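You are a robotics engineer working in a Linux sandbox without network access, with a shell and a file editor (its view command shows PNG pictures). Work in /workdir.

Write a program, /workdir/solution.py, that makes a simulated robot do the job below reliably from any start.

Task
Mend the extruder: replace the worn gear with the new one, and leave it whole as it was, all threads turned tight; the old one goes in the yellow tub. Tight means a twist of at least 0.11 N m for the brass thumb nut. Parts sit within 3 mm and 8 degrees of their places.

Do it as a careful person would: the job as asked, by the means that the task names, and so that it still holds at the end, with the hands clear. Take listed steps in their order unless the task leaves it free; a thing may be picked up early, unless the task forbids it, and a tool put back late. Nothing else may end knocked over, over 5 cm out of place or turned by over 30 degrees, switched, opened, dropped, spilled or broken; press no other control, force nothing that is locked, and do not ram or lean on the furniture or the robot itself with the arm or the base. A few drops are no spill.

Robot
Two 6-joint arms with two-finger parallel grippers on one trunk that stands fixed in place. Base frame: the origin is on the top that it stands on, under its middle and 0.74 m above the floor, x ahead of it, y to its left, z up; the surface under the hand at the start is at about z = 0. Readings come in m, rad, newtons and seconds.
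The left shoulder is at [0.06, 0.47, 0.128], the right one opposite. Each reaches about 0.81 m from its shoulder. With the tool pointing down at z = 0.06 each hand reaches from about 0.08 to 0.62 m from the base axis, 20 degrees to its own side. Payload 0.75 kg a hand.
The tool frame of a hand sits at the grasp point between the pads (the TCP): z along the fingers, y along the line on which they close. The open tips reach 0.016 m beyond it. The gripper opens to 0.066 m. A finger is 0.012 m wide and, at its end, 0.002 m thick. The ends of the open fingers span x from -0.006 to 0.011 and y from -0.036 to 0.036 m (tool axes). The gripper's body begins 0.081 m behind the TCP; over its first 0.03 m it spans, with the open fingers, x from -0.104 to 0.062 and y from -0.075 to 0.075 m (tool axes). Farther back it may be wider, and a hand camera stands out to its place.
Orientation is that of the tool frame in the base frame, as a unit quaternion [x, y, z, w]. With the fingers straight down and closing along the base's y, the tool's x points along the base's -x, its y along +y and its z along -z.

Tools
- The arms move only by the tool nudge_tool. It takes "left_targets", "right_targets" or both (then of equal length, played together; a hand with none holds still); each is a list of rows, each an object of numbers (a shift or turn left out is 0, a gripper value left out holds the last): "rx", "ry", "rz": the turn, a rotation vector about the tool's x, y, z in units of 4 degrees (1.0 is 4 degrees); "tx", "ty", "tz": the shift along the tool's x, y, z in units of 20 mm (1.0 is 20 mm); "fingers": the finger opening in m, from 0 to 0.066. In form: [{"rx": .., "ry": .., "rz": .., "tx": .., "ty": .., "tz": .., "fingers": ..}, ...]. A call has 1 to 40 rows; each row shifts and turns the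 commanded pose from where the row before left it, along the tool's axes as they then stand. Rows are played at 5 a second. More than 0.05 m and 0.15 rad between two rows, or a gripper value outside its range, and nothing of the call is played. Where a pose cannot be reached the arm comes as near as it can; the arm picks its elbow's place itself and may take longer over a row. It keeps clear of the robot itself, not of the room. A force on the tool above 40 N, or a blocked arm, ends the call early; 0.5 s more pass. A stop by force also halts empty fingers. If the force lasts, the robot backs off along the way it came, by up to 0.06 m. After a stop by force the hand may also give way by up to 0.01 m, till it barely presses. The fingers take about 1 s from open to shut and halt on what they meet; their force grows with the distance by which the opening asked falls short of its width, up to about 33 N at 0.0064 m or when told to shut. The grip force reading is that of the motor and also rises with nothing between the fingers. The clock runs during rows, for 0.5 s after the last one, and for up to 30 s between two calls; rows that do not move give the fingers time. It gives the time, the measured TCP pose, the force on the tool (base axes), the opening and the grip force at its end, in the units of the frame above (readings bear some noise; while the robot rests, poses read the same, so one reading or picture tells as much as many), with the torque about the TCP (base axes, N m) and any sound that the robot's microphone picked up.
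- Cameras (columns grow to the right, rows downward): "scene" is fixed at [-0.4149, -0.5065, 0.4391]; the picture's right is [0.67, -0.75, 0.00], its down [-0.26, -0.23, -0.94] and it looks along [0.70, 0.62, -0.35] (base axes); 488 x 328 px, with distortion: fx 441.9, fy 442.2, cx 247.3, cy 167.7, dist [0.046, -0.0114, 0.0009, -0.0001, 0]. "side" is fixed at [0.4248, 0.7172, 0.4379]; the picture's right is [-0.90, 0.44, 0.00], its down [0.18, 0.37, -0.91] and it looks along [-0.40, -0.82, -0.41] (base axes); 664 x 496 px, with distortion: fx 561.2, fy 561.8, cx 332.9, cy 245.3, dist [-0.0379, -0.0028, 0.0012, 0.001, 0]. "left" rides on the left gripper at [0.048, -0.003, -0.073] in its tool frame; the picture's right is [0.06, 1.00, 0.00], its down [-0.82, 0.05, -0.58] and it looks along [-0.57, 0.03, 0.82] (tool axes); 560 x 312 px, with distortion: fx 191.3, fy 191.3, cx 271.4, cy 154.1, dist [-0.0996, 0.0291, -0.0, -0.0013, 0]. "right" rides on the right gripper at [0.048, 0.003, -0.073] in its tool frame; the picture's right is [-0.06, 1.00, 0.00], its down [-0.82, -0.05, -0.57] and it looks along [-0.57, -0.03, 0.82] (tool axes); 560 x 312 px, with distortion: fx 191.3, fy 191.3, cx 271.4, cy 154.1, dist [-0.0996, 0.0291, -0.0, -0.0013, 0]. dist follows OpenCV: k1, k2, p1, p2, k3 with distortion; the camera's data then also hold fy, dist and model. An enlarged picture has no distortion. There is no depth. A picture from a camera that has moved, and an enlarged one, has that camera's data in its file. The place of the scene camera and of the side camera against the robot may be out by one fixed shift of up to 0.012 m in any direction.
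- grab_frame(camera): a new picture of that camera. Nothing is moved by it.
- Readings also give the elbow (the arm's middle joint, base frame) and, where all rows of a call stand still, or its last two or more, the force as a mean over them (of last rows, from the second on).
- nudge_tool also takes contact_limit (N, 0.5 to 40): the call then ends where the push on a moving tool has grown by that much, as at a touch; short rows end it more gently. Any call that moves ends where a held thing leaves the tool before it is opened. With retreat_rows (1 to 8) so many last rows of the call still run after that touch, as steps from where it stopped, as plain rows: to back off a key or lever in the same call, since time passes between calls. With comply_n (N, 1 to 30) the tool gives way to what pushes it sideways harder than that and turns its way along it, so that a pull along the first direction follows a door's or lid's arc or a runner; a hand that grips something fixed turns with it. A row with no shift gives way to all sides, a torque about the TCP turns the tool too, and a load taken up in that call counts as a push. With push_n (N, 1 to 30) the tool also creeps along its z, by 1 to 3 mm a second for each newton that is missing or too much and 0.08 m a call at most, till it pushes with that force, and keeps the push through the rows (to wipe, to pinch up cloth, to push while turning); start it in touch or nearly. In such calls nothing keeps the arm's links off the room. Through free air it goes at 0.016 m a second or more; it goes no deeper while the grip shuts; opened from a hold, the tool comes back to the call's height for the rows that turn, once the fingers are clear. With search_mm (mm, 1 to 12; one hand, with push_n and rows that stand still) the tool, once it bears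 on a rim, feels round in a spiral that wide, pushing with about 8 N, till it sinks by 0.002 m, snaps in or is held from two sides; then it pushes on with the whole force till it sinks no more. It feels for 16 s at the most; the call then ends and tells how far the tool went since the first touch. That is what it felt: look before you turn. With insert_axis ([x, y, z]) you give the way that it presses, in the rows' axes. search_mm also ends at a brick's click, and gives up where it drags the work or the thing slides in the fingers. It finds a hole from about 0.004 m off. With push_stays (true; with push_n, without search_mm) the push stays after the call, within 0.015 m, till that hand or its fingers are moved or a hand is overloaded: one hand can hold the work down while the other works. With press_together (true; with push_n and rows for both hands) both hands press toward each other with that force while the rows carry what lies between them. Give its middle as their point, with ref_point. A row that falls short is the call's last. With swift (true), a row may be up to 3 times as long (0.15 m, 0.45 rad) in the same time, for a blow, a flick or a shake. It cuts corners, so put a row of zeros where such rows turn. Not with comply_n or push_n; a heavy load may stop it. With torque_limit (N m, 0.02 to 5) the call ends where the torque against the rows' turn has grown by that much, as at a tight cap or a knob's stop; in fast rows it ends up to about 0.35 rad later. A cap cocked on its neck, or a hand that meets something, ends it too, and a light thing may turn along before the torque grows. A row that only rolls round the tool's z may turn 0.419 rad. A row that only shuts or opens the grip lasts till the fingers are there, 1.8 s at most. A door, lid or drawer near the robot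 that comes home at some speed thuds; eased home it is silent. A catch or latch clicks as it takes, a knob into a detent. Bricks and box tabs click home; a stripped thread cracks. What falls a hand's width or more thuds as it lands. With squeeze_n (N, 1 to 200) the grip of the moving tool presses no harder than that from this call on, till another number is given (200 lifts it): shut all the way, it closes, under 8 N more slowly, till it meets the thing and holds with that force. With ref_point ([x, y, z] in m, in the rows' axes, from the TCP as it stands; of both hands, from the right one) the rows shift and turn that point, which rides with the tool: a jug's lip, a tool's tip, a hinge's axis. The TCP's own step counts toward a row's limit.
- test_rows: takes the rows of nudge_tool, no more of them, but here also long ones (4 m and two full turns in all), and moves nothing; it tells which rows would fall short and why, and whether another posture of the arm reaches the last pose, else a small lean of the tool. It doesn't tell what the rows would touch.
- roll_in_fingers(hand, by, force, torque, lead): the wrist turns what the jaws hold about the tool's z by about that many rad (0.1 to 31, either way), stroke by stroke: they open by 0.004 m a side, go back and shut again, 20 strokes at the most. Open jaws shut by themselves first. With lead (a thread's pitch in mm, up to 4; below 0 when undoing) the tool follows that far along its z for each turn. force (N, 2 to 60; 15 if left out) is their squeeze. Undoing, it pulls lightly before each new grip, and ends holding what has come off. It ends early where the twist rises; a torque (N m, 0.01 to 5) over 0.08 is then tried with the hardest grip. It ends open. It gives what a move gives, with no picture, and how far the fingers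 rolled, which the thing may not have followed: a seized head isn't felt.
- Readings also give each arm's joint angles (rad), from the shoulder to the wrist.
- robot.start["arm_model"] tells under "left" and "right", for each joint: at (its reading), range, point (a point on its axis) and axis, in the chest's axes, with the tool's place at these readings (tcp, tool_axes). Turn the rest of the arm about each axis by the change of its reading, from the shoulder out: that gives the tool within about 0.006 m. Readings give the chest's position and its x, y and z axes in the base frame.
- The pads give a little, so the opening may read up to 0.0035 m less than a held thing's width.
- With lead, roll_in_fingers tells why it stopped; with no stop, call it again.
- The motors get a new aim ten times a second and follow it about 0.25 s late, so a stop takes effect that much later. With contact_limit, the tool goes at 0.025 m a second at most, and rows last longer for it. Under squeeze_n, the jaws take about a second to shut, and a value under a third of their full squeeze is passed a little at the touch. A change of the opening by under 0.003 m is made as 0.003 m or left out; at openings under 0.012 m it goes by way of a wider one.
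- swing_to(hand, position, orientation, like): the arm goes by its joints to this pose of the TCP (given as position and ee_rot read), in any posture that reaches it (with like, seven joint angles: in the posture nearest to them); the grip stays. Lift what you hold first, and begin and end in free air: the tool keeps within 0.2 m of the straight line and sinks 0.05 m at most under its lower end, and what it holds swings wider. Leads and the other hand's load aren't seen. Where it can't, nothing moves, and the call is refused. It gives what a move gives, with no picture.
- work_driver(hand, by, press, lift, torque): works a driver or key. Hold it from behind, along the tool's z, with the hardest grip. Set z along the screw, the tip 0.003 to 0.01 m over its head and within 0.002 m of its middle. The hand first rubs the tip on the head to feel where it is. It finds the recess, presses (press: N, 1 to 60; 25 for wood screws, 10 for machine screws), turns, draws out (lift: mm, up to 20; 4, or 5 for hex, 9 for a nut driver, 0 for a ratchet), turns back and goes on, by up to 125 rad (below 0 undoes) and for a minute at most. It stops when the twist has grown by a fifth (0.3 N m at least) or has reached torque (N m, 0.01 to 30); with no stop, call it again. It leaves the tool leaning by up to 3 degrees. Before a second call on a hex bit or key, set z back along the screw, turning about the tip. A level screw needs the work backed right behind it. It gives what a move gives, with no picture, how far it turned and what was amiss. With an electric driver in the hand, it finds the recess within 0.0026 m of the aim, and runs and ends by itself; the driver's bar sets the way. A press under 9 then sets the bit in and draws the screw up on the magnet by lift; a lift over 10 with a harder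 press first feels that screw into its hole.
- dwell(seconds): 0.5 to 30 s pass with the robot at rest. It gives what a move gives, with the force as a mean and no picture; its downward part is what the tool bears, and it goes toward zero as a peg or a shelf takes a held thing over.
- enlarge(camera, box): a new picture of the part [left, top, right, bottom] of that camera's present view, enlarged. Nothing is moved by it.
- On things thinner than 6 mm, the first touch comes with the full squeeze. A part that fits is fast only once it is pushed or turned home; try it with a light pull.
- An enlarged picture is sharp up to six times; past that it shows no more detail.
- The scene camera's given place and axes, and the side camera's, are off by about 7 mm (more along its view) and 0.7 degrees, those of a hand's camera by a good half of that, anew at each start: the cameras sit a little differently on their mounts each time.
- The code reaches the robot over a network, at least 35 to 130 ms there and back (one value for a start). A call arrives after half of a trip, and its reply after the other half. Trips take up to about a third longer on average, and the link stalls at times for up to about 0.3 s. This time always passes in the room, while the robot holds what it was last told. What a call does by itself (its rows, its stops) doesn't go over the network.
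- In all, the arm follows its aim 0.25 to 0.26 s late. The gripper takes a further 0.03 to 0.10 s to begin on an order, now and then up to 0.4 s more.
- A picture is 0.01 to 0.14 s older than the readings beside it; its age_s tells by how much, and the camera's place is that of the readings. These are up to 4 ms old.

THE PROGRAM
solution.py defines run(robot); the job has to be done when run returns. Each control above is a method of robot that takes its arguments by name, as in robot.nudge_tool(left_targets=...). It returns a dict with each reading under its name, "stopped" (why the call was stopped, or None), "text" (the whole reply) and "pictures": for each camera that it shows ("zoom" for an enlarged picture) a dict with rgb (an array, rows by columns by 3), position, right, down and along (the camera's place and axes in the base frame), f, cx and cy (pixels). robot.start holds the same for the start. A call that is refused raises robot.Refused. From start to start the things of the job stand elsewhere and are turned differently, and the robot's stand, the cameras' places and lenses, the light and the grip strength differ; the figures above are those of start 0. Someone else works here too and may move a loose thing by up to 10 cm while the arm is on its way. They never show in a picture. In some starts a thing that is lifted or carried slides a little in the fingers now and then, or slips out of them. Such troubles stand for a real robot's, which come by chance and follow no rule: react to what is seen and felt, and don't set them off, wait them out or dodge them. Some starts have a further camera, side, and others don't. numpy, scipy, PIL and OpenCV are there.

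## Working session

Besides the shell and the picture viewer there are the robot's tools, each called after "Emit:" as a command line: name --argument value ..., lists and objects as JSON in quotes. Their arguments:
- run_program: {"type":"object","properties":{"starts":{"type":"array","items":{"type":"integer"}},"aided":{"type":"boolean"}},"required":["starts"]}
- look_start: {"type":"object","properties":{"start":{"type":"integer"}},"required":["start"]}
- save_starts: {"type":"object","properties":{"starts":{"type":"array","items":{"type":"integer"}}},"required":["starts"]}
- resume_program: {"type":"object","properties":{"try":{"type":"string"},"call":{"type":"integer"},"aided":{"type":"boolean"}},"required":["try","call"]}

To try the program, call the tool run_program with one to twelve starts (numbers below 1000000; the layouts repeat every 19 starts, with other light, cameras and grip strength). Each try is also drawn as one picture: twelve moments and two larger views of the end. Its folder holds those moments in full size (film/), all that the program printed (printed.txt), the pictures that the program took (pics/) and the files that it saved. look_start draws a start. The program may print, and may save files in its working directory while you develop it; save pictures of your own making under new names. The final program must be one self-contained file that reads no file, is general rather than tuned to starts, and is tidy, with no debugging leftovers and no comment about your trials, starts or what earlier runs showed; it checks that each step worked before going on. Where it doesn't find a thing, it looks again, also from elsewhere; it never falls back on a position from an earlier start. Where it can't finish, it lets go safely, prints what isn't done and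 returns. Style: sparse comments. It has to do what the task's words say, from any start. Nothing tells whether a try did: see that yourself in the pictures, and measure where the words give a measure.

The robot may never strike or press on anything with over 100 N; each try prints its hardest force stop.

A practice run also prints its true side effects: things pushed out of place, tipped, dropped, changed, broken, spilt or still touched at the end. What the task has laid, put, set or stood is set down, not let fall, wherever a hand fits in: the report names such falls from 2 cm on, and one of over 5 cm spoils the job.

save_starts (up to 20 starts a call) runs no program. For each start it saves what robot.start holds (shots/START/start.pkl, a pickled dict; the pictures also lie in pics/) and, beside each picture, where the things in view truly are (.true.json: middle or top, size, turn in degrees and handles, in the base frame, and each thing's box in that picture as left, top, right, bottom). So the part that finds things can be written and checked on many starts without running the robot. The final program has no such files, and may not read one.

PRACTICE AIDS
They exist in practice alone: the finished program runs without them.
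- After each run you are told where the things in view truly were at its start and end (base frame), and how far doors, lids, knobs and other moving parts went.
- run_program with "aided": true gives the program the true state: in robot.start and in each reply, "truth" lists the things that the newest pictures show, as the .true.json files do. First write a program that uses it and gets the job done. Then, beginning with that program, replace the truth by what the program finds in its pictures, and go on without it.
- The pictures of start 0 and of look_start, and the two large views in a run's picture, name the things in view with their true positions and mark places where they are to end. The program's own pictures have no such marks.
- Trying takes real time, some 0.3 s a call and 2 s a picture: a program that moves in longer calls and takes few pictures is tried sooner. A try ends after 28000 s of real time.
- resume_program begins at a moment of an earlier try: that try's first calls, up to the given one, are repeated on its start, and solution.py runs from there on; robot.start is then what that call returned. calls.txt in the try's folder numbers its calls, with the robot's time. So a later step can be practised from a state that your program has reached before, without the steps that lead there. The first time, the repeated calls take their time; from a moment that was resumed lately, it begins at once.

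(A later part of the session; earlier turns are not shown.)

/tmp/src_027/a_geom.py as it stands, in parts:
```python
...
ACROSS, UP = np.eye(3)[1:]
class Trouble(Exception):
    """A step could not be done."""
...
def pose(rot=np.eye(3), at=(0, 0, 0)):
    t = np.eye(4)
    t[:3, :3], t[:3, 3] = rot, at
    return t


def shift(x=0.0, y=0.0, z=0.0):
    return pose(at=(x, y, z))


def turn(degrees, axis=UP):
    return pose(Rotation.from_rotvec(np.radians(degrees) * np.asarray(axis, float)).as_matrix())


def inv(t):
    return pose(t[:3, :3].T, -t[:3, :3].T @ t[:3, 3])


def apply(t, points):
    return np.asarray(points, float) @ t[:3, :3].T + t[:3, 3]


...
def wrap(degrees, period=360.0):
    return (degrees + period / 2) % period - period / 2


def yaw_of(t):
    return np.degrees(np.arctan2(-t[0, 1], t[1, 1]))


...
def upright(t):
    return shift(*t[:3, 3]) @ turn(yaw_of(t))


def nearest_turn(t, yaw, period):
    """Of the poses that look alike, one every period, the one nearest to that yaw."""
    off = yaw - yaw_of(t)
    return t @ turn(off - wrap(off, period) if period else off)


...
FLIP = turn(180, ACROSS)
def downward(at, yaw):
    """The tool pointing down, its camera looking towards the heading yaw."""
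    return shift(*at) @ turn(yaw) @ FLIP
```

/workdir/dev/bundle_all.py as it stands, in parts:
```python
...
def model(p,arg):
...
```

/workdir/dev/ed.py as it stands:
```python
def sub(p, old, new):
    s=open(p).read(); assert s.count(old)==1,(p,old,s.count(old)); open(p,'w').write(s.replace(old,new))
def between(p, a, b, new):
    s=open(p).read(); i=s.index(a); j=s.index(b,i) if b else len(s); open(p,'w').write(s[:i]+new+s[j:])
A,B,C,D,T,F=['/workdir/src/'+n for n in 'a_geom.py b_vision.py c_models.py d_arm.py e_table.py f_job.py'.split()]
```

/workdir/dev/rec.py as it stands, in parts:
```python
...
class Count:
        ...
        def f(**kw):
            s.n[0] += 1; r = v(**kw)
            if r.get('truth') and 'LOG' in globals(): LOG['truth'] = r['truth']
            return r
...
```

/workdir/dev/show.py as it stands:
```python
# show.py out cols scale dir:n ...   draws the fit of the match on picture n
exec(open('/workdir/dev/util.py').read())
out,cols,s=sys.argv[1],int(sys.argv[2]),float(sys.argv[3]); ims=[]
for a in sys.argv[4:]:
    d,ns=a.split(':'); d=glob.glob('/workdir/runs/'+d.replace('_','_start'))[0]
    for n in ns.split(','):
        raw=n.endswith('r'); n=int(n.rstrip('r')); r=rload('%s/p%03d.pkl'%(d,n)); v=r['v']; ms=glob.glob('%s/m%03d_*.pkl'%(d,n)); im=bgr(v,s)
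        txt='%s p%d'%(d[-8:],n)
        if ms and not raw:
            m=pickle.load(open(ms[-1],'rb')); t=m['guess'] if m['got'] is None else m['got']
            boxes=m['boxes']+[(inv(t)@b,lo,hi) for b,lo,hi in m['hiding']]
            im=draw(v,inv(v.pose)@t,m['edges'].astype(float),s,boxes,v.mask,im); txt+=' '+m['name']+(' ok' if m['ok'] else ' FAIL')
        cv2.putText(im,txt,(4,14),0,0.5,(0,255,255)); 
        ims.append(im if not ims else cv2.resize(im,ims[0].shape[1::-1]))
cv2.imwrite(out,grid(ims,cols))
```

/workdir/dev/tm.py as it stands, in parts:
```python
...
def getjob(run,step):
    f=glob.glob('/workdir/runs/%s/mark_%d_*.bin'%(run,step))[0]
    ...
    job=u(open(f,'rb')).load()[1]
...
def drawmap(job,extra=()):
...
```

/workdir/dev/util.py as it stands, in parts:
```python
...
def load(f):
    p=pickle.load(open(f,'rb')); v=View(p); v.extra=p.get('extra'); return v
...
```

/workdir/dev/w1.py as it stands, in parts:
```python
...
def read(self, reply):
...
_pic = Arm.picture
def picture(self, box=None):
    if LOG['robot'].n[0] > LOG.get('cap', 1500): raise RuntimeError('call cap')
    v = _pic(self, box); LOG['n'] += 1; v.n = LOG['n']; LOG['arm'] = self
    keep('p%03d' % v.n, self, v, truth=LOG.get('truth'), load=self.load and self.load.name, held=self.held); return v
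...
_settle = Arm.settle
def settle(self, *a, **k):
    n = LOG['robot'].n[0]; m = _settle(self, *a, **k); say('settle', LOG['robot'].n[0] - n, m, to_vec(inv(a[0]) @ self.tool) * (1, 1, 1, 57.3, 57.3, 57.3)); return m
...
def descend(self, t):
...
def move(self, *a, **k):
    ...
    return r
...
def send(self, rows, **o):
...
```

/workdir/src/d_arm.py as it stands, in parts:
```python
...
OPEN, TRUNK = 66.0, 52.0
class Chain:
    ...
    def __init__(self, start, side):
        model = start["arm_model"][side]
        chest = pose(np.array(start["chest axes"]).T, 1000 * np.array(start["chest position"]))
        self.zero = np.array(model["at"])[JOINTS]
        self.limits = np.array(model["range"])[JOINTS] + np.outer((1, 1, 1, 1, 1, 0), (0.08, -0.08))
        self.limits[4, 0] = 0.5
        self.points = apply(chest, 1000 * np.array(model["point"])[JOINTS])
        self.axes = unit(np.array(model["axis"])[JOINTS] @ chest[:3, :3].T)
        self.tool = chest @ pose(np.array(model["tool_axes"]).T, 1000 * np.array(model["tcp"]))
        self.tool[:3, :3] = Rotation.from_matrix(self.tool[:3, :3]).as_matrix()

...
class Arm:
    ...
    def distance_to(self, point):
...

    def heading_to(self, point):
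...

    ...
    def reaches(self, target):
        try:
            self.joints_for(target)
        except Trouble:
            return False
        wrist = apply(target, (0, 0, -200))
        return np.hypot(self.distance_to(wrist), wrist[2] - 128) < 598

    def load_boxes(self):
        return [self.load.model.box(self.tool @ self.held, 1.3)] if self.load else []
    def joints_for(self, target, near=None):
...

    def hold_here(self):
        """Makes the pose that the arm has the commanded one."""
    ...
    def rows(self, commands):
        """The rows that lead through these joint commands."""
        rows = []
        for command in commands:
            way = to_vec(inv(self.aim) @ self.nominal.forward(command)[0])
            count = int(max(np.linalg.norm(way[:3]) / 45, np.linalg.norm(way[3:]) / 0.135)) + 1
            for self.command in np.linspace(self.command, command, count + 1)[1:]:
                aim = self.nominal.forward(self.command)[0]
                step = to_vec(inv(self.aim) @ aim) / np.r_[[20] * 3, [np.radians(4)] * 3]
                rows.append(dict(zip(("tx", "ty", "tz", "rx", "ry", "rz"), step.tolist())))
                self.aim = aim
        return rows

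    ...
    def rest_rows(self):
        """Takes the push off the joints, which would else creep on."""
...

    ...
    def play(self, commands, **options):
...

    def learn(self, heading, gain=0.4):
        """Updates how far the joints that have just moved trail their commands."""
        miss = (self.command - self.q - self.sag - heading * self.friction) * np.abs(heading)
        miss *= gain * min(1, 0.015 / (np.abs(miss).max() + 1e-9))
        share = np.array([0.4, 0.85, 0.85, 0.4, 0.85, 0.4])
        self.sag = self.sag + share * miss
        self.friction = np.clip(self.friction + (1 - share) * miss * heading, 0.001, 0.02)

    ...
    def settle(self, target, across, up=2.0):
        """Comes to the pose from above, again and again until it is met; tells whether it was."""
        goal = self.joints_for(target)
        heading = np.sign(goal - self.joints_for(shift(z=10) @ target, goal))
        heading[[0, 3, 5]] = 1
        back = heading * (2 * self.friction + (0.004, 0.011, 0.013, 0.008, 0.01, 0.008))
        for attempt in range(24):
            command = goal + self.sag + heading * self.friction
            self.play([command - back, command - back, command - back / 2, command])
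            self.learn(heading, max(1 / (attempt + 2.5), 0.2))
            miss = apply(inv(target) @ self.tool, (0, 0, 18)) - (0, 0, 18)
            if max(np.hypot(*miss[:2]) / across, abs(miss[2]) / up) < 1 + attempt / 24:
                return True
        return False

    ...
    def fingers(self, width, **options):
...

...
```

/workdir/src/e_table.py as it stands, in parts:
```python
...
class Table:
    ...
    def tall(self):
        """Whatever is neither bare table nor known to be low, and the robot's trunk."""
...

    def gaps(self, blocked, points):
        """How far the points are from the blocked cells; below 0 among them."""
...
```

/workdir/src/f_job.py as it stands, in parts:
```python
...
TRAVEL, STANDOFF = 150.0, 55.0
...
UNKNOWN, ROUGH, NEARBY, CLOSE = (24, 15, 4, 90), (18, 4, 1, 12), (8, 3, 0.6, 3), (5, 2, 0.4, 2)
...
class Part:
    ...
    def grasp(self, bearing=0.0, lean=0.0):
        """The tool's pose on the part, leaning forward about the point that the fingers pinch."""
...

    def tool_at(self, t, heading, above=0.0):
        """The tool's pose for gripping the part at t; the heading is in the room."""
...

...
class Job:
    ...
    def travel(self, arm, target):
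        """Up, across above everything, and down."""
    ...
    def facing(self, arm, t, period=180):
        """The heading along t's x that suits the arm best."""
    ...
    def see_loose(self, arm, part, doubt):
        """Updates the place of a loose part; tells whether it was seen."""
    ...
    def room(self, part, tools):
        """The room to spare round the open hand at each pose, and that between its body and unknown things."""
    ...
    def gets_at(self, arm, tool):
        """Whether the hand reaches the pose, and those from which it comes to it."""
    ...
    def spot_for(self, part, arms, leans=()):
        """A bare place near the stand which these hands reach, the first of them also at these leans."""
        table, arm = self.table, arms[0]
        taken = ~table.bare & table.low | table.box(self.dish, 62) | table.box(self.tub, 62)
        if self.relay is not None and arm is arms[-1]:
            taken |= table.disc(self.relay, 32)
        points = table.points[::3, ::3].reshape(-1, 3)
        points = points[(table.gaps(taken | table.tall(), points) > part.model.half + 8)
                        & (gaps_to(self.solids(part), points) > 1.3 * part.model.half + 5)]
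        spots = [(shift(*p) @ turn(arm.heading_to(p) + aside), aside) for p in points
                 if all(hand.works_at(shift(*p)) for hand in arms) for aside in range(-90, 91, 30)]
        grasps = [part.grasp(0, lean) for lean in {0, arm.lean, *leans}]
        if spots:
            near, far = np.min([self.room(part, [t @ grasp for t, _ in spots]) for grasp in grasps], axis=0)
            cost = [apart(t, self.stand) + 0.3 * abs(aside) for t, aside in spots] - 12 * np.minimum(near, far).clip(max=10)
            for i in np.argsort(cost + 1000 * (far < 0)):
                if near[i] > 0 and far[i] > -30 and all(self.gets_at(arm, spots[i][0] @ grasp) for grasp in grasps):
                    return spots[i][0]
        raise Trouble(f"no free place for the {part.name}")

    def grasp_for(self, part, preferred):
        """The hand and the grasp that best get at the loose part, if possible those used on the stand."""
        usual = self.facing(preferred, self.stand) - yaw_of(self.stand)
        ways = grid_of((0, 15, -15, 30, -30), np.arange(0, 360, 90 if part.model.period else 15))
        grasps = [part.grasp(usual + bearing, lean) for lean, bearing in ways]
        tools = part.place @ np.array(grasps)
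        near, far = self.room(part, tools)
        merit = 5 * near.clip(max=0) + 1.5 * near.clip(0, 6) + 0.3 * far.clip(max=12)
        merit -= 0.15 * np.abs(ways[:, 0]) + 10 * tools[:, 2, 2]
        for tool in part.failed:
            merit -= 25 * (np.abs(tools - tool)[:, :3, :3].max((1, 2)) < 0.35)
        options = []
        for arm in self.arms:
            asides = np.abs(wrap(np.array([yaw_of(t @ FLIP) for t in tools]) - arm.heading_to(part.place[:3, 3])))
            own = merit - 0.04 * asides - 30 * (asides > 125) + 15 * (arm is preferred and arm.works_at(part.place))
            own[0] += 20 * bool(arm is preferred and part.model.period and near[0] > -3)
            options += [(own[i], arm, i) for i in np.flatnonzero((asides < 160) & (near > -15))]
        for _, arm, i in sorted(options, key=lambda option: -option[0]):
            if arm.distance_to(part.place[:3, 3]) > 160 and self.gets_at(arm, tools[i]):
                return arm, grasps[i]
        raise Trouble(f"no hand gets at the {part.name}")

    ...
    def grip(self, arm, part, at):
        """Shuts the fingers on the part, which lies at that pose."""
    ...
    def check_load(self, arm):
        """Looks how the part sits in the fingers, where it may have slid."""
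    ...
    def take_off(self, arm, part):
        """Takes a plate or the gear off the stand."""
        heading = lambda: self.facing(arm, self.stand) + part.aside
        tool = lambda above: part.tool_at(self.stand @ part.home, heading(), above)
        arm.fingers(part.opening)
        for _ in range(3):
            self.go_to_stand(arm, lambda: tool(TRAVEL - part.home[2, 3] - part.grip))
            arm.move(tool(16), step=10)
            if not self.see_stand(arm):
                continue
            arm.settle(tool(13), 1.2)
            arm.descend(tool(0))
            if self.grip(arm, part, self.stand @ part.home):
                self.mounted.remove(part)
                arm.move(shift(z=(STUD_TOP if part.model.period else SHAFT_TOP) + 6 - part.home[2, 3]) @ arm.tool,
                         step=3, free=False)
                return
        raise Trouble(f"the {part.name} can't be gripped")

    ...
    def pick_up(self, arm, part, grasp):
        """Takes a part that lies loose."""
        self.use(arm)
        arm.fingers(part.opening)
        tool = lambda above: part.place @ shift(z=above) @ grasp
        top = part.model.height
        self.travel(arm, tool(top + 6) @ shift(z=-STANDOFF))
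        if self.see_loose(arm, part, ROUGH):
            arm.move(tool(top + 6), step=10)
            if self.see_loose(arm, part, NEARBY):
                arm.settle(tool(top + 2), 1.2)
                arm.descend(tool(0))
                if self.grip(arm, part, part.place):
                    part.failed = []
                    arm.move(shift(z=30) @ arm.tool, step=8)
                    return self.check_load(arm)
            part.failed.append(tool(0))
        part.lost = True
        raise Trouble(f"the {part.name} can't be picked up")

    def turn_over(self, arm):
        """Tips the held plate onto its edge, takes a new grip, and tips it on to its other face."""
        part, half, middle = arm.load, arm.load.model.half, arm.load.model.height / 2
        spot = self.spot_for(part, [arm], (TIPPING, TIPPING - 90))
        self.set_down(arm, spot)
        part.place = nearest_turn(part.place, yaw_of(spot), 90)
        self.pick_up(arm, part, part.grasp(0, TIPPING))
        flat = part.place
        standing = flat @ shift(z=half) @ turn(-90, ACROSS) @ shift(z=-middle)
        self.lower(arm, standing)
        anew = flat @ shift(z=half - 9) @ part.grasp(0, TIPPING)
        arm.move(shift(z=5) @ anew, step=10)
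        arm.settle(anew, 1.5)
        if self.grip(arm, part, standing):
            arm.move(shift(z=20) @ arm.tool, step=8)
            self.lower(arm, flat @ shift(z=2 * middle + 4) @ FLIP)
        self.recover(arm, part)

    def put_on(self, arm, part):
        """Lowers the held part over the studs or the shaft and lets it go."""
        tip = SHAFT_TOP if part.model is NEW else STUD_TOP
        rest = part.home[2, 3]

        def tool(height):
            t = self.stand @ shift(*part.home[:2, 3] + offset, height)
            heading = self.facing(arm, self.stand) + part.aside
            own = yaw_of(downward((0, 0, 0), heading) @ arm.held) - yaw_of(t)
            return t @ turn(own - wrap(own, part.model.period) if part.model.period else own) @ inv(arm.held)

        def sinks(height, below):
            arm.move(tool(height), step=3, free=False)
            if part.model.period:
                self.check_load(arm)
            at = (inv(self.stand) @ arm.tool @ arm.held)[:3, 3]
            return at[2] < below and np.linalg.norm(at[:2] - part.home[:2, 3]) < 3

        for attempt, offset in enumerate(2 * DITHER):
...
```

```bash
cd /workdir && sed -n '320,352p;366,392p' runs/028_start8/printed.txt | cut -c1-190; python3 dev/show.py pics/m.png 3 0.6 028_8:108,110,111,112,113,134,136,138,139
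```

```text
 641 c397   -> True w 41.7 F [ 1.1 -0.4  0.3] held (1.8 0.0 18.1 y-89.9 t179.7)
 643 c399  p107 heat sink ok sh 0.84 n 166 (-17.9 -207.3 30.9 y-105.2 t0.7) d [-0.14 -0.05 -0.5  -0.72  0.01 -0.02]
 643 c399 put_on R heat sink
 650 c403  p108 extruder ok sh 0.91 n 152 (143.0 -94.0 0.3 y43.8 t0.1) d [-0.5  -0.54  0.27  0.11  0.01 -0.18]
 652 c405  p109 heat sink ok sh 0.76 n 150 (142.6 -94.9 113.0 y43.9 t0.5) d [ 0.09  0.28  0.08  0.29 -0.1   0.04]
 652 c406  p110 extruder ok sh 0.85 n 112 (143.2 -93.5 1.1 y43.9 t0.1) d [0.49 0.29 1.12 0.06 0.04 0.09]
 655 c408  settle 2 True [-0.36 -0.33 -0.04  0.09  0.04  0.14]
 656 c409    at (0.3 0.8 99.8 y-0.1 t0.1) F [-0.5  1.7  4.1]
 656 c410  p111 heat sink ok sh 0.75 n 148 (143.0 -92.8 100.9 y43.9 t0.0) d [ 0.04 -0.04 -0.03 -0.09 -0.14  0.15]
 663 c411    at (4.5 1.1 74.9 y177.4 t1.1) F [ 1.   3.  14.5]
 663 c412  p112 heat sink FAIL sh 0.28 n 56 (144.6 -89.6 68.2 y-138.0 t3.7) d [ 0.97 -0.71 -7.85  0.41  3.14  0.76]
 665 c414  p113 extruder FAIL sh 0.55 n 83 (141.6 -79.8 0.1 y21.6 t0.1) d [  8.28  11.05   0.11  -0.01   0.08 -22.3 ]
 665 c414  find R extruder (143.2 -93.5 1.1 y43.9 t0.1) 130 (18, 4, 1, 90)
 668 c417   p115 extruder FAIL sh 0.27 n 57 (137.3 -108.3 -0.4 y130.9 t0.6) d [-9.46 18.67 -1.54 -0.68 -0.06 57.  ]
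 668 c418   p116 extruder FAIL sh 0.29 n 55 (228.1 -20.7 -0.5 y168.9 t1.4) d [ -2.3  -19.39  -1.66   1.41   0.66  85.06]
 668 c419   p117 extruder FAIL sh 0.39 n 33 (147.0 -193.7 -0.4 y111.8 t0.5) d [ 0.46  9.12 -1.57  0.04 -0.47 17.95]
 668 c420   p118 extruder FAIL sh 0.29 n 79 (98.3 -188.7 -1.3 y-158.1 t0.3) d [-11.86   1.49  -2.45   0.    -0.32  -1.94]
 668 c421   p119 extruder FAIL sh 0.31 n 70 (150.5 -49.6 0.6 y-26.3 t0.3) d [ -8.42 -16.46  -0.53  -0.3    0.22 -90.19]
 672 c424   p121 extruder ok sh 0.73 n 102 (146.8 -92.2 0.3 y-158.3 t0.5) d [ 0.42 -2.5  -0.84 -0.07 -0.46 -2.16]
 676 c426  p122 extruder ok sh 0.77 n 125 (145.5 -91.0 0.6 y21.5 t0.0) d [-1.17  1.66  0.62  0.05 -0.   -0.21]
 677 c428  p123 heat sink ok sh 0.84 n 158 (143.6 -85.7 117.4 y-158.5 t2.0) d [ 0.11 -5.84  3.4  -1.93  0.46 -0.02]
 677 c429  p124 extruder ok sh 0.67 n 115 (146.9 -93.3 0.5 y21.6 t0.0) d [ 0.47 -2.61  0.48  0.    0.01  0.14]
 679 c430  settle 1 True [-0.31  0.68  0.41  0.11  0.17  0.14]
 680 c431    at (-0.2 1.3 99.8 y180.0 t0.0) F [-1.2  1.9  4.2]
 680 c432  p125 heat sink ok sh 0.86 n 161 (146.1 -91.6 99.7 y-158.2 t0.8) d [-0.14 -0.5  -0.65 -0.77 -0.21  0.17]
 683 c433    at (-0.7 2.0 69.0 y-179.7 t0.3) F [0.5 3.4 8.1]
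 683 c434  p126 heat sink ok sh 0.79 n 147 (145.5 -92.3 70.3 y-158.1 t0.6) d [ 0.24  0.6   0.8   0.89 -0.04 -0.13]
 683 c434  release R
 685 c435   -> (145.5 -92.3 70.3 y-158.1 t0.6) in stand (-0.9 1.4 69.8 y-179.8 t0.6) F [ 0.9  0.  -1.2]
 686 c436  is_home R heat sink
 686 c437   p127 extruder ok sh 0.92 n 299 (145.8 -91.1 -0.1 y21.5 t0.7) d [-0.16  2.48 -0.63  0.67 -0.06 -0.18]
 686 c438   p128 heat sink ok sh 0.86 n 175 (145.9 -91.7 69.3 y21.6 t0.7) d [-0.13  0.23 -0.53  0.05  0.    0.16]
 686 c438   -> True
 717 c461 DROP fan p132-133 true [-12.  92.   5.] t180 found [ 10. -93.   5.] t2 BACK
 717 c461 grasp_for fan R
 717 c461  -> right aside -72 lean 30 room [-8.22 32.95]
 717 c461 pick_up R fan (0.0 9.1 16.8 y90.0 t150.0)
 732 c465  p134 fan ok sh 1.00 n 64 (100.3 -10.5 -1.3 y-77.7 t5.0) d [ 1.95 -2.4  -0.88 -3.77 -1.82 -0.21]
 734 c467  p135 fan ok sh 1.00 n 64 (100.6 -10.3 -0.6 y-77.8 t0.8) d [-0.15  0.28  0.79  4.37  0.54 -0.15]
 753 c480  settle 13 True [-0.47 -0.24 -1.   -0.14 -0.17  0.37]
 764 c491  descend 11 [0.32 1.18 0.17]
 764 c491  grip R fan (100.6 -10.3 -0.6 y-77.8 t0.8)
 766 c492   -> True w 41.3 F [3.4 5.  2.8] held (-1.0 0.0 18.7 y89.2 t149.4)
 768 c494  p136 fan FAIL sh 0.77 n 37 (98.7 -10.1 15.3 y-77.3 t2.4) d [-1.16  0.83 -5.97 -0.7   2.58  0.14]
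 768 c494 turn_over R
 768 c494  spot_for fan [R] (41.0, -49.0)
 768 c494   -> (-5.0 -195.0 0.0 y162.1 t0.0)
 768 c494  set_down R (-5.0 -195.0 0.0 y162.1 t0.0)
 776 c498   p137 fan FAIL sh 0.68 n 32 (39.7 -88.7 123.4 y36.7 t29.5) d [-0.68 -1.49 -5.58  0.34  0.05 -0.44]
 783 c501     at (-118.4 74.2 34.0 y-19.1 t31.9) F [4.2 1.9 3.3]
 783 c501   release R
 784 c502    -> (8.6 -65.8 34.6 y2.3 t32.3) in stand (-118.4 74.2 34.0 y-19.1 t31.9) F [ 2.4 -9.6  1.4]
 784 c502   lower (-5.0 -195.0 0.0 y37.3 t0.0) -> (8.6 -65.8 34.6 y2.3 t32.3) true [-105.   80.   35.] t121
 784 c504   p138 fan FAIL sh 0.35 n 18 (9.0 -66.0 34.5 y1.3 t0.0) d [ 0.35 -0.18 -0.05 -0.04 -0.   -1.  ]
 784 c504  pick_up R fan (10.8 0.0 15.4 y-0.0 t139.0)
 788 c509   p139 fan FAIL sh 0.62 n 28 (7.6 -60.7 35.5 y-173.9 t0.1) d [ 0.84 -5.21  0.86  0.06 -0.07  3.83]
 788 c509   TROUBLE the fan can't be picked up
 788 c509 recover R fan
 791 c515  p141 examine (18.6 60.2 5.0 y30.0 t0.0) False 0.00 (16.8 51.7 6.3 y23.9 t3.3) | 0.00 (17.5 50.6 5.8 y24.0 t1.2)
 802 c519  p143 examine (18.6 48.2 5.0 y80.0 t0.0) False 0.46 (23.0 40.5 11.7 y122.1 t44.6) | 0.00 (17.2 48.0 9.6 y113.6 t5.4)
```

View /workdir/pics/m.png

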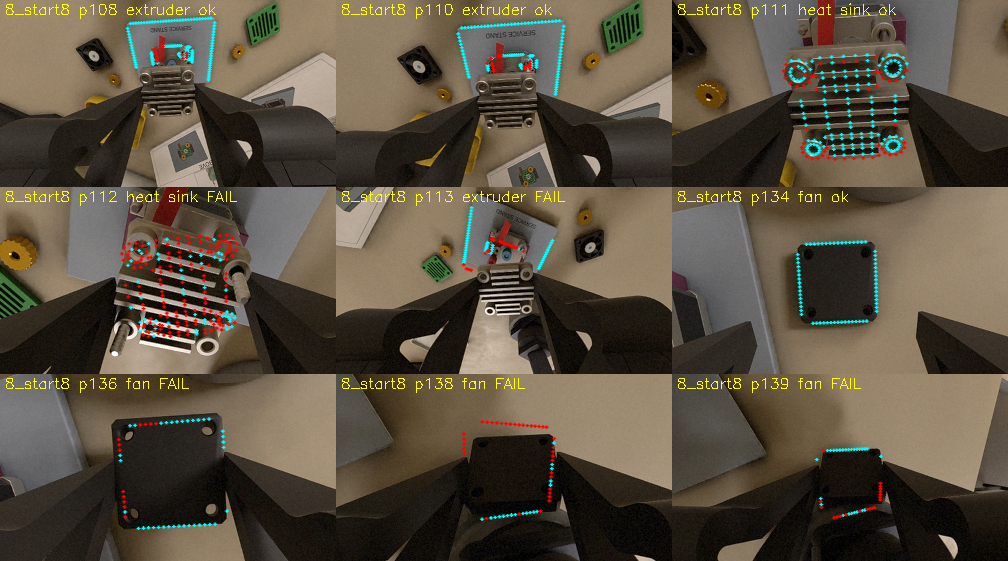

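```bash
cd /workdir && grep -n "STOPPED" runs/028_start5/printed.txt | cut -c1-170 | sed -n '1,3p;22,26p'; n=$(grep -n STOPPED runs/028_start5/printed.txt | head -1 | cut -d: -f1); sed -n "$((n-9)),$((n+1))p" runs/028_start5/printed.txt | cut -c1-190; n=$(grep -n STOPPED runs/028_start5/printed.txt | sed -n 3p | cut -d: -f1); sed -n "$((n-12)),$((n-1))p" runs/028_start5/printed.txt | cut -c1-190; echo =====; n=$(grep -n "inj low" runs/028_start11/printed.txt | head -1 | cut -d: -f1); sed -n "$((n+7)),$((n+50))p" runs/028_start11/printed.txt | grep -v "examine\|is_home\|False$\|extruder" | cut -c1-170
```

```text
164: 358 c222  STOPPED right stopped in row 4 (right hand): the held thing left the tool; the commanded pose is now the measured one F [0.9 0.4 1.2] w 2.7
174: 383 c235  STOPPED right stopped in row 5 (right hand): the force on the tool passed its limit at 40 N (the readings are from after the stop); the commanded pose is n
175: 386 c237  STOPPED right stopped in row 4 (right hand): the force on the tool passed its limit at 44 N (the readings are from after the stop); the commanded pose is n
195: 467 c288  STOPPED right stopped in row 8 (right hand): the force on the tool passed its limit at 40 N (the readings are from after the stop); the commanded pose is n
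196: 472 c290  STOPPED right stopped in row 21 (right hand): the force on the tool passed its limit at 42 N (the readings are from after the stop); the commanded pose is 
197: 476 c292  STOPPED right stopped in row 8 (right hand): the force on the tool passed its limit at 40 N (the readings are from after the stop); the commanded pose is n
198: 481 c294  STOPPED right stopped in row 21 (right hand): the force on the tool passed its limit at 42 N (the readings are from after the stop); the commanded pose is 
 332 c202  p060 guard ok sh 0.82 n 133 (327.4 -68.3 14.4 y0.4 t53.8) d [-0.13 -0.15 -0.46 -0.49  0.43  0.29]
 335 c204  settle 2 True [ 1.09 -0.48 -0.61  0.12  0.06  0.36]
 349 c217  descend 13 [-1.5  -1.09 -4.08]
 349 c217  grip R guard (327.4 -68.3 14.4 y0.4 t53.8)
 351 c218   -> True w 41.1 F [-2.4 -2.9  1.1] held (8.0 0.0 22.6 y-180.0 t149.8)
 352 c220  p061 guard ok sh 0.80 n 117 (326.4 -69.2 41.0 y1.4 t44.9) d [ 1.45 -0.03  0.56  1.23  8.36  0.63]
 352 c220 spot_for guard [R,R]
 352 c220  -> (130.0 -75.0 0.0 y50.5 t0.0)
 352 c220 set_down R (130.0 -75.0 0.0 y50.5 t0.0)
 358 c222  STOPPED right stopped in row 4 (right hand): the held thing left the tool; the commanded pose is now the measured one F [0.9 0.4 1.2] w 2.7
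 359 c223  TROUBLE the guard has slipped out of the fingers
 352 c220 set_down R (130.0 -75.0 0.0 y50.5 t0.0)
 358 c222  STOPPED right stopped in row 4 (right hand): the held thing left the tool; the commanded pose is now the measured one F [0.9 0.4 1.2] w 2.7
 359 c223  TROUBLE the guard has slipped out of the fingers
 359 c223 recover R guard
 365 c228  p063 examine (308.1 -107.5 5.0 y-0.0 t0.0) True 0.90 (309.8 -108.0 7.4 y-3.6 t12.6)
 365 c228 DROP guard p62-63 true [37. 73.  8.] t13 found [37. 73. 10.] t13
 365 c228 grasp_for guard R
 365 c228  -> right aside -60 lean 15 room [  1.83 -68.97]
 365 c228 pick_up R guard (6.3 0.0 17.3 y-0.0 t165.0)
 379 c232  p064 guard ok sh 1.00 n 162 (309.8 -108.8 6.5 y-3.8 t13.0) d [-0.12 -0.92 -0.84 -0.03 -0.38 -0.23]
 381 c234  p065 guard ok sh 0.96 n 146 (309.2 -109.3 0.6 y-3.5 t0.4) d [-1.85 -0.75 -5.59 -2.89 12.32  0.68]
 383 c235  STOPPED right stopped in row 5 (right hand): the force on the tool passed its limit at 40 N (the readings are from after the stop); the commanded pose is now the measured one F [ 
=====
 284 c189 DROP guard p47-49 true [-13.  11.  95.] t0 found [-12.  11.  95.] t0
 284 c189 grasp_for guard R
 284 c189  -> right aside -26 lean -0 room [-7.24 53.98]
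 284 c189 pick_up R guard (3.0 0.0 17.8 y-0.0 t180.0)
 291 c192  p050 guard ok sh 0.98 n 159 (180.4 -21.0 92.2 y49.2 t0.7) d [-0.31 -0.3  -0.1   0.44 -0.23  0.04]
 293 c194  p051 guard ok sh 1.00 n 162 (180.2 -20.8 92.3 y49.1 t0.2) d [-0.04  0.24  0.15 -0.52 -0.15 -0.04]
 299 c199  settle 5 True [0.41 1.   2.07 0.09 0.26 0.13]
 311 c212  descend 13 [-1.65  0.31  2.07]
 311 c212  grip R guard (180.2 -20.8 92.3 y49.1 t0.2)
 318 c214   -> False w 58.1 F [-0.6  0.1  1.3] held 
 318 c214  TROUBLE the guard can't be picked up
 318 c214 recover R guard
 322 c220   p053 guard FAIL sh 0.38 n 62 (167.1 -30.6 92.1 y50.2 t0.6) d [-3.48 -6.69  0.03  0.18 -0.12 -0.94]
 322 c221 DROP guard p52-54 true [-13.   8.  95.] t0 found [-12.   7.  94.] t0
 322 c221 grasp_for guard R
 322 c221  -> right aside -26 lean -30 room [-3.6 28. ]
 322 c221 pick_up R guard (-3.9 0.0 19.1 y-0.0 t150.0)
 330 c224  p055 guard ok sh 1.00 n 152 (177.4 -18.0 92.6 y49.5 t0.3) d [-0.19  0.23  1.03  0.1  -0.33 -0.11]
 332 c226  p056 guard ok sh 1.00 n 152 (177.4 -17.9 92.6 y49.6 t0.5) d [ 0.09  0.04  0.03  0.11 -0.16  0.13]
 333 c227  settle 1 True [ 0.41 -1.   -1.08 -0.23  0.36  0.48]
 334 c228  descend 1 [ 1.    0.37 -0.02]
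 334 c228  grip R guard (177.4 -17.9 92.6 y49.6 t0.5)
 341 c230   -> False w 57.8 F [ 0.8  9.3 -0.2] held 
 341 c230  TROUBLE the guard can't be picked up
 341 c230 recover R guard
 345 c235   p058 guard FAIL sh 0.41 n 66 (167.6 -30.6 92.6 y50.4 t0.6) d [-3.21 -7.06  0.51  0.17 -0.08 -0.75]
 345 c236 DROP guard p57-59 true [-13.   8.  95.] t0 found [-12.   7.  95.] t0
 345 c236 grasp_for guard R
 345 c236  -> right aside 64 lean 15 room [-6.54 14.  ]
 345 c236 pick_up R guard (0.0 6.3 17.3 y90.0 t165.0)
 354 c240  p060 guard ok sh 1.00 n 159 (177.0 -18.7 92.6 y49.6 t2.5) d [-1.04  0.56  0.23  1.21  2.17 -0.  ]
 356 c242  p061 guard ok sh 1.00 n 159 (177.3 -18.5 92.2 y49.6 t1.4) d [ 0.33 -0.1  -0.39 -0.42 -1.1   0.03]
 357 c243  settle 1 True [-0.76  0.14  0.57  0.2   0.17  0.2 ]
 360 c246  descend 3 [-0.25 -0.39  0.37]
 360 c246  grip R guard (177.3 -18.5 92.2 y49.6 t1.4)
 362 c247   -> True w 41.6 F [-0.6 -0.6  1.2] held (2.0 0.0 17.6 y89.9 t164.9)
```

```bash
cd /workdir && for f in runs/0[12]*/printed.txt; do grep -H "STOPPED" $f | sed -E 's/^runs\/([0-9]+)_start([0-9]+).*hand\): ([a-z ]+).*/\1_\2 \3/' ; done | cut -c1-80 | sort | uniq -c | awk '{$1=$1};1' | head -60; n=$(grep -n STOPPED runs/028_start5/printed.txt | sed -n 3p | cut -d: -f1); sed -n "$n,$((n+30))p" runs/028_start5/printed.txt | cut -c1-110 | sed 's/stopped in row//; s/the force on the tool passed its//'
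```

```text
1 018_38 the held thing left the tool
1 018_42 the held thing left the tool
1 019_38 the held thing left the tool
1 021_45 the held thing left the tool
2 021_54 the held thing left the tool
2 023_63 the held thing left the tool
1 024_68 the held thing left the tool
1 024_73 the held thing left the tool
2 027_1 the held thing left the tool
8 027_2 the force on the tool passed its limit at
34 027_3 the force on the tool passed its limit at
1 027_4 the force on the tool passed its limit at
1 027_5 the force on the tool passed its limit at
26 027_7 the force on the tool passed its limit at
2 027_7 the held thing left the tool
1 028_12 the held thing left the tool
24 028_5 the force on the tool passed its limit at
1 028_5 the held thing left the tool
1 028_8 the held thing left the tool
 386 c237  STOPPED right  4 (right hand):  limit at 44 N (the re
 390 c240  STOPPED right  4 (right hand):  limit at 40 N (the re
 398 c246  STOPPED right  4 (right hand):  limit at 42 N (the re
 402 c249  STOPPED right  4 (right hand):  limit at 44 N (the re
 406 c253  STOPPED right  1 (right hand):  limit at 40 N (the re
 410 c256  STOPPED right  4 (right hand):  limit at 40 N (the re
 414 c259  STOPPED right  4 (right hand):  limit at 42 N (the re
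 418 c262  STOPPED right  4 (right hand):  limit at 40 N (the re
 422 c265  STOPPED right  4 (right hand):  limit at 40 N (the re
 426 c268  STOPPED right  4 (right hand):  limit at 40 N (the re
 427 c269  settle 35 False [ 12.74  19.6  -30.83  -2.55  -3.69  -3.  ]
 430 c270  STOPPED right  12 (right hand):  limit at 52 N (the r
 433 c272  STOPPED right  7 (right hand):  limit at 46 N (the re
 439 c274  STOPPED right  20 (right hand):  limit at 44 N (the r
 442 c276  STOPPED right  7 (right hand):  limit at 40 N (the re
 447 c278  STOPPED right  20 (right hand):  limit at 41 N (the r
 450 c280  STOPPED right  7 (right hand):  limit at 40 N (the re
 456 c282  STOPPED right  20 (right hand):  limit at 40 N (the r
 458 c284  STOPPED right  7 (right hand):  limit at 40 N (the re
 464 c286  STOPPED right  19 (right hand):  limit at 40 N (the r
 467 c288  STOPPED right  8 (right hand):  limit at 40 N (the re
 472 c290  STOPPED right  21 (right hand):  limit at 42 N (the r
 476 c292  STOPPED right  8 (right hand):  limit at 40 N (the re
 481 c294  STOPPED right  21 (right hand):  limit at 42 N (the r
 482 c295  descend 26 [ 28.9   23.63 -28.31]
 482 c295  grip R guard (309.2 -109.3 0.6 y-3.5 t0.4)
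 486 c297   -> False w 57.5 F [-6.7 -5.6  2.1] held 
 486 c297  TROUBLE the guard can't be picked up
 486 c297 recover R guard
 492 c303  p067 examine (307.2 -111.3 5.0 y80.0 t0.0) True 0.83 (311.6 -104.9 -4.7 y-3.5 t2.8)
 492 c303 DROP guard p66-67 true [37. 73.  3.] t0 found [33. 75. -2.] t3
```

```bash
cd /workdir && cat dev/tg.py; sed -n 1,30p dev/tm.py; grep -n "options" src/*.py
```

```text
__name__='cap'
exec(open('/workdir/dev/tm.py').read().split("if __name__")[0])
def fix(job):
    for p in job.parts: p.faces=[p.model]
    for a in job.arms: a.chain.limits[4,0]=0.3
job=getjob('027_start0',7); fix(job); part=job.plates[1]; part.place=shift(237.5,30,11.9)@turn(-37.2)
print(inv(job.stand)@part.place)
arm=job.arms[1]; usual = job.facing(arm, job.stand) - yaw_of(job.stand)
for b in (0,90,180,270):
    for lean in (-49,-30,-15,0,15,30,41):
        t=part.place@part.grasp(usual+b,lean); n,f=job.room(part,[t])
        print(b,lean,'%.0f %.0f'%(n[0],f[0]),[(int(wrap(yaw_of(t@FLIP)-a.heading_to(t[:3,3]))),bool(job.gets_at(a,t))) for a in job.arms])
exec(open('/workdir/dev/util.py').read())
exec(open('/workdir/dev/rec.py').read())
def getjob(run,step):
    f=glob.glob('/workdir/runs/%s/mark_%d_*.bin'%(run,step))[0]
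    u=type('U',(pickle.Unpickler,),{'persistent_load':lambda s,p: None if p[0]=='robot' else globals()[p[1]] if p[0]=='class' else np.zeros(p[1],p[2])})
    job=u(open(f,'rb')).load()[1]
    for p in job.nuts+job.plates+[job.worn,job.new]: p.model=[m for m in (NUT,SINK,FAN,GUARD,WORN,NEW) if m.name==p.name][0]
    job.table.points=Table().points; job.parts=[job.worn]+job.plates+job.nuts+[job.new]; return job
def drawmap(job,extra=()):
    T=job.table; im=np.zeros(T.SHAPE+(3,),np.uint8); im[T.bare]=(170,170,170); im[T.low&~T.bare]=(160,80,0); im[T.tall()]=(0,0,120)
    s=3; im=cv2.resize(im,None,fx=s,fy=s,interpolation=0); px=lambda p:tuple(((np.array(p[:2])-T.CORNER)/T.CELL*s+s/2).astype(int)[::-1].tolist())
    def sq(t,h,c): cv2.polylines(im,[np.array([px(p) for p in apply(t,[(h[0],h[1],0),(h[0],-h[1],0),(-h[0],-h[1],0),(-h[0],h[1],0)])])],True,c,1)
    sq(job.stand,(65,50),(255,255,0)); sq(job.tub,(60,60),(0,255,255)); sq(job.dish,(60,60),(255,255,255))
    for a in job.arms:
        for r in (170,548): cv2.circle(im,px(a.chain.points[0]),int(r/T.CELL*s),(0,160,0),1)
    for p in job.nuts+job.plates+[job.worn,job.new]:
        if p.place is not None: sq(p.place,(p.model.half,)*2,(255,0,255))
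    if job.relay is not None: cv2.circle(im,px(job.relay[:3,3]),int(32/5*s),(0,128,255),1)
    for t in extra: sq(t,(21,21),(0,255,0))
    return im[::-1,::-1].copy()
if __name__=='__main__':
    cv2.imwrite('/workdir/pics/m.png',grid([drawmap(getjob(*(a.split(':')[0],int(a.split(':')[1])))) for a in sys.argv[1:]],2))
src/d_arm.py:160:    def send(self, rows, **options):
src/d_arm.py:163:            self.read(self.robot.nudge_tool(**{f"{self.side}_targets": rows[first:first + 40]}, **options))
src/d_arm.py:175:    def play(self, commands, **options):
src/d_arm.py:176:        return self.send(self.rows(commands), **options)
src/d_arm.py:186:    def move(self, *targets, step=25.0, free=True, **options):
src/d_arm.py:202:        done = self.play(commands, **options)
src/d_arm.py:232:    def fingers(self, width, **options):
src/d_arm.py:234:            if self.send(self.rest_rows() + [{"fingers": width / 1000}], **options):
src/f_job.py:270:        options = []
src/f_job.py:275:            options += [(own[i], arm, i) for i in np.flatnonzero((asides < 160) & (near > -15))]
src/f_job.py:276:        for _, arm, i in sorted(options, key=lambda option: -option[0]):
```

```bash
cd /workdir && cat > dev/tg.py <<'EOF'
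__name__='cap'
exec(open('/workdir/dev/tm.py').read().split("if __name__")[0])
job=getjob('028_start5',3); part=job.plates[2]; job.mounted.remove(part); part.place=shift(309.8,-108,7.4)@turn(-3.6)@turn(-12.6,ACROSS)
arm=job.arms[1]; usual = job.facing(arm, job.stand) - yaw_of(job.stand)
for b in (0,90,180,270):
    for lean in (-30,-15,0,15,30,41):
        t=part.place@part.grasp(usual+b,lean); n,f=job.room(part,[t])
        print(b,lean,'%.0f %.0f'%(n[0],f[0]),[(int(wrap(yaw_of(t@FLIP)-a.heading_to(t[:3,3]))),bool(job.gets_at(a,t))) for a in job.arms])
cv2.imwrite('/workdir/pics/m.png',drawmap(job))
EOF
python3 dev/tg.py
```

```text
0 -30 -19 8 [(63, False), (-60, True)]
0 -15 -13 -36 [(63, False), (-60, True)]
0 0 -11 -65 [(63, False), (-59, True)]
0 15 2 -68 [(62, False), (-59, True)]
0 30 3 -72 [(62, False), (-59, True)]
0 41 3 -69 [(62, False), (-58, True)]
90 -30 -22 -42 [(153, False), (30, False)]
90 -15 -22 -42 [(153, False), (29, True)]
90 0 -22 -42 [(153, False), (29, True)]
90 15 -23 -40 [(153, True), (29, True)]
90 30 -22 -38 [(152, True), (29, True)]
90 41 -21 -29 [(152, False), (29, False)]
180 -30 3 -69 [(-116, False), (120, True)]
180 -15 -4 -47 [(-116, False), (119, True)]
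180 0 -13 -27 [(-116, False), (119, True)]
180 15 -13 3 [(-116, False), (119, True)]
180 30 -19 23 [(-115, False), (118, True)]
180 41 -21 33 [(-115, True), (118, True)]
270 -30 -26 -39 [(-26, True), (-150, True)]
270 -15 -22 -40 [(-26, False), (-150, True)]
270 0 -22 -42 [(-26, False), (-149, True)]
270 15 -22 -42 [(-26, False), (-149, True)]
270 30 -22 -42 [(-26, False), (-149, False)]
270 41 -22 -42 [(-26, False), (-149, False)]
```

View /workdir/pics/m.png

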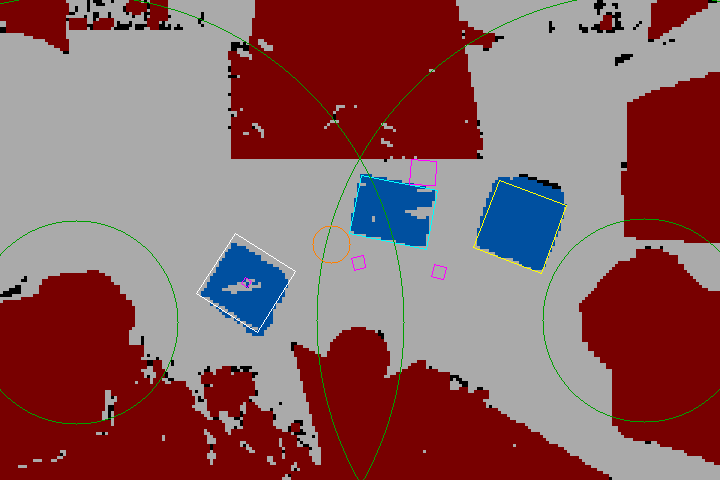

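```bash
cd /workdir && python3 - <<'EOF'
exec(open('/workdir/dev/ed.py').read())
between(D,"    def send(self, rows, **options):","    def learn(",'''    def send(self, rows):
        """Plays the rows; a slip or a stop is a trouble."""
        for first in range(0, len(rows), 40):
            self.read(self.robot.nudge_tool(**{f"{self.side}_targets": rows[first:first + 40]}))
            stopped = self.reply["stopped"]
            if stopped:
                self.hold_here()
            if self.load and (self.width < self.load.width - 4 or "left the tool" in str(stopped)):
                part, self.load = self.load, None
                part.place, part.lost = upright(self.tool @ self.held), True
                raise Trouble(f"the {part.name} has slipped out of the fingers")
            if stopped:
                raise Trouble(f"the {self.side} hand has met something")

''')
between(D,"    def move(self, *targets,","    def settle(",'''    def move(self, target, step=25.0, free=True):
        """A straight line to the target, with each joint's command led by its friction."""
        t, path, commands = self.tool, [self.q], []
        twist = Rotation.from_matrix(target[:3, :3] @ t[:3, :3].T).as_rotvec()
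        way = target[:3, 3] - t[:3, 3]
        count = int(max(np.linalg.norm(way) / step, np.linalg.norm(twist) / 0.1)) + 1
        for share in np.arange(1, count + 1) / count:
            between = pose(cv2.Rodrigues(share * twist)[0] @ t[:3, :3], t[:3, 3] + share * way)
            path.append(self.joints_for(between, path[-1]))
        for i in range(1, count + 1):
            trend = path[i] - path[max(i - 3, 0)] if step > 10 else path[-1] - path[0]
            heading = np.sign(trend) * (np.abs(trend) > 0.002)
            commands.append(path[i] + self.sag + heading * self.friction)
        self.send(self.rows(commands))
        if free:
            self.learn(heading * (np.abs(trend) > 0.008))

''')
sub(D,'''            self.play([command - back, command - back, command - back / 2, command])
            self.learn(heading, max(1 / (attempt + 2.5), 0.2))
            miss = apply(inv(target) @ self.tool, (0, 0, 18)) - (0, 0, 18)
''','''            self.send(self.rows([command - back, command - back, command - back / 2, command]))
            miss = apply(inv(target) @ self.tool, (0, 0, 18)) - (0, 0, 18)
            if np.linalg.norm(miss) > 20:
                raise Trouble(f"the {self.side} hand is held back")
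            self.learn(heading, max(1 / (attempt + 2.5), 0.2))
''')
between(D,"    def fingers(self, width, **options):","    def picture(",'''    def fingers(self, width):
        self.send(self.rest_rows() + [{"fingers": width / 1000}])

''')
sub(D,"self.limits[4, 0] = 0.5","self.limits[4, 0] = 0.25")
sub(D,'''        try:
            self.joints_for(target)
        except Trouble:
            return False
        wrist = apply(target, (0, 0, -200))
        return np.hypot(self.distance_to(wrist), wrist[2] - 128) < 598
''','''        """Whether the arm takes the pose with its elbow and its wrist well bent."""
        try:
            q = self.joints_for(target)
        except Trouble:
            return False
        wrist = apply(target, (0, 0, -200))
        return q[4] > 0.5 and np.hypot(self.distance_to(wrist), wrist[2] - 128) < 598
''')
sub(D,'''            count = int(max(np.linalg.norm(way[:3]) / 45, np.linalg.norm(way[3:]) / 0.135)) + 1
''','''            swing = np.abs(command - self.command).max()
            count = int(max(np.linalg.norm(way[:3]) / 45, np.linalg.norm(way[3:]) / 0.135, swing / 0.15)) + 1
''')
# grasp choice
sub(F,'''        merit = 5 * near.clip(max=0) + 1.5 * near.clip(0, 6) + 0.3 * far.clip(max=12)
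        merit -= 0.15 * np.abs(ways[:, 0]) + 10 * tools[:, 2, 2]
        for tool in part.failed:
            merit -= 25 * (np.abs(tools - tool)[:, :3, :3].max((1, 2)) < 0.35)
''','''        merit = np.interp(near, (-20, 0, 6), (-100, 0, 9)) + np.interp(far, (-50, -15, 12), (-80, -5, 4))
        merit -= 0.15 * np.abs(ways[:, 0]) + 10 * tools[:, 2, 2]
        for tool in part.failed:
            merit -= 30 * (np.abs(tools - tool) < (0.35, 0.35, 0.35, 25)).all((1, 2))
''')
sub(F,"(asides < 160) & (near > -15))]","(asides < 160) & (near > -20) & (far > -50))]")
between(F,"        top = part.model.height\n        self.travel(arm, tool(top + 6) @ shift(z=-STANDOFF))","    def turn_over(",'''        top = part.model.height
        part.lost, part.failed = True, part.failed + [tool(0)]
        self.travel(arm, tool(top + 6) @ shift(z=-STANDOFF))
        if self.see_loose(arm, part, ROUGH):
            arm.move(tool(top + 6), step=10)
            if self.see_loose(arm, part, NEARBY):
                arm.settle(tool(top + 2), 1.2)
                arm.descend(tool(0))
                if self.grip(arm, part, part.place):
                    part.lost, part.failed = False, []
                    arm.move(shift(z=30) @ arm.tool, step=8)
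                    return self.check_load(arm)
        raise Trouble(f"the {part.name} can't be picked up")

''')
sub(F,'''        points = points[(table.gaps(taken | table.tall(), points) > part.model.half + 8)
''','''        points = points[(table.gaps(taken | table.tall(), points) > part.model.half + 8) & (points[:, 0] > TRUNK)
''')
sub(F,'''        rest = part.home[2, 3]

        def tool(height):
            t = self.stand @ shift(*part.home[:2, 3] + offset, height)
            heading = self.facing(arm, self.stand) + part.aside
            own = yaw_of(downward((0, 0, 0), heading) @ arm.held) - yaw_of(t)
            return t @ turn(own - wrap(own, part.model.period) if part.model.period else own) @ inv(arm.held)
''','''        rest, period = part.home[2, 3], part.model.period
        heading = self.facing(arm, self.stand) + part.aside
        if period:
            heading = (heading + arm.heading_to(self.stand[:3, 3])) / 2
        yaw = yaw_of(downward((0, 0, 0), heading) @ arm.held)
        turned = inv(self.stand) @ nearest_turn(self.stand, yaw, period)

        def tool(height):
            return self.stand @ shift(*part.home[:2, 3] + offset, height) @ turned @ inv(arm.held)
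''')
sub(F,'''            if part.model.period:
                self.check_load(arm)
            at =''','''            if period:
                self.check_load(arm)
            at =''')
sub(F,'''        heading = lambda: self.facing(arm, self.stand) + part.aside
        tool = lambda above: part.tool_at(self.stand @ part.home, heading(), above)
''','''        grasp = part.grasp(self.facing(arm, self.stand) + part.aside - yaw_of(self.stand))
        tool = lambda above: self.stand @ part.home @ shift(z=above) @ grasp
''')
EOF
grep -n "tool_at\|\.play(\|arm.move(.*,.*,.*step" src/*.py dev/w1.py dev/drop2.py; sed -n '/def nearest_turn/,/^$/p' src/a_geom.py
```

```text
src/f_job.py:34:    def tool_at(self, t, heading, above=0.0):
src/f_job.py:80:                arm.move(shift(z=TRAVEL - here[2, 3]) @ here, step=10)
src/f_job.py:444:            target = nut.tool_at(self.stand @ nut.home, yaw_of(arm.tool @ FLIP), (SEAT - nut.home[2, 3]) / 4)
src/f_job.py:454:        self.go_to_stand(arm, lambda: nut.tool_at(self.stand @ nut.home, self.facing(arm, self.stand), 28))
dev/drop2.py:6:    t = part.tool_at(job.stand @ shift(r * np.cos(a), r * np.sin(a), 0), job.facing(arm, job.stand) + rng.uniform(-1, 1) * (12 if low else r / 3), STUD_TOP + 8 if low else TRAVEL - part.grip)
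def nearest_turn(t, yaw, period):
    """Of the poses that look alike, one every period, the one nearest to that yaw."""
    off = yaw - yaw_of(t)
    return t @ turn(off - wrap(off, period) if period else off)
```

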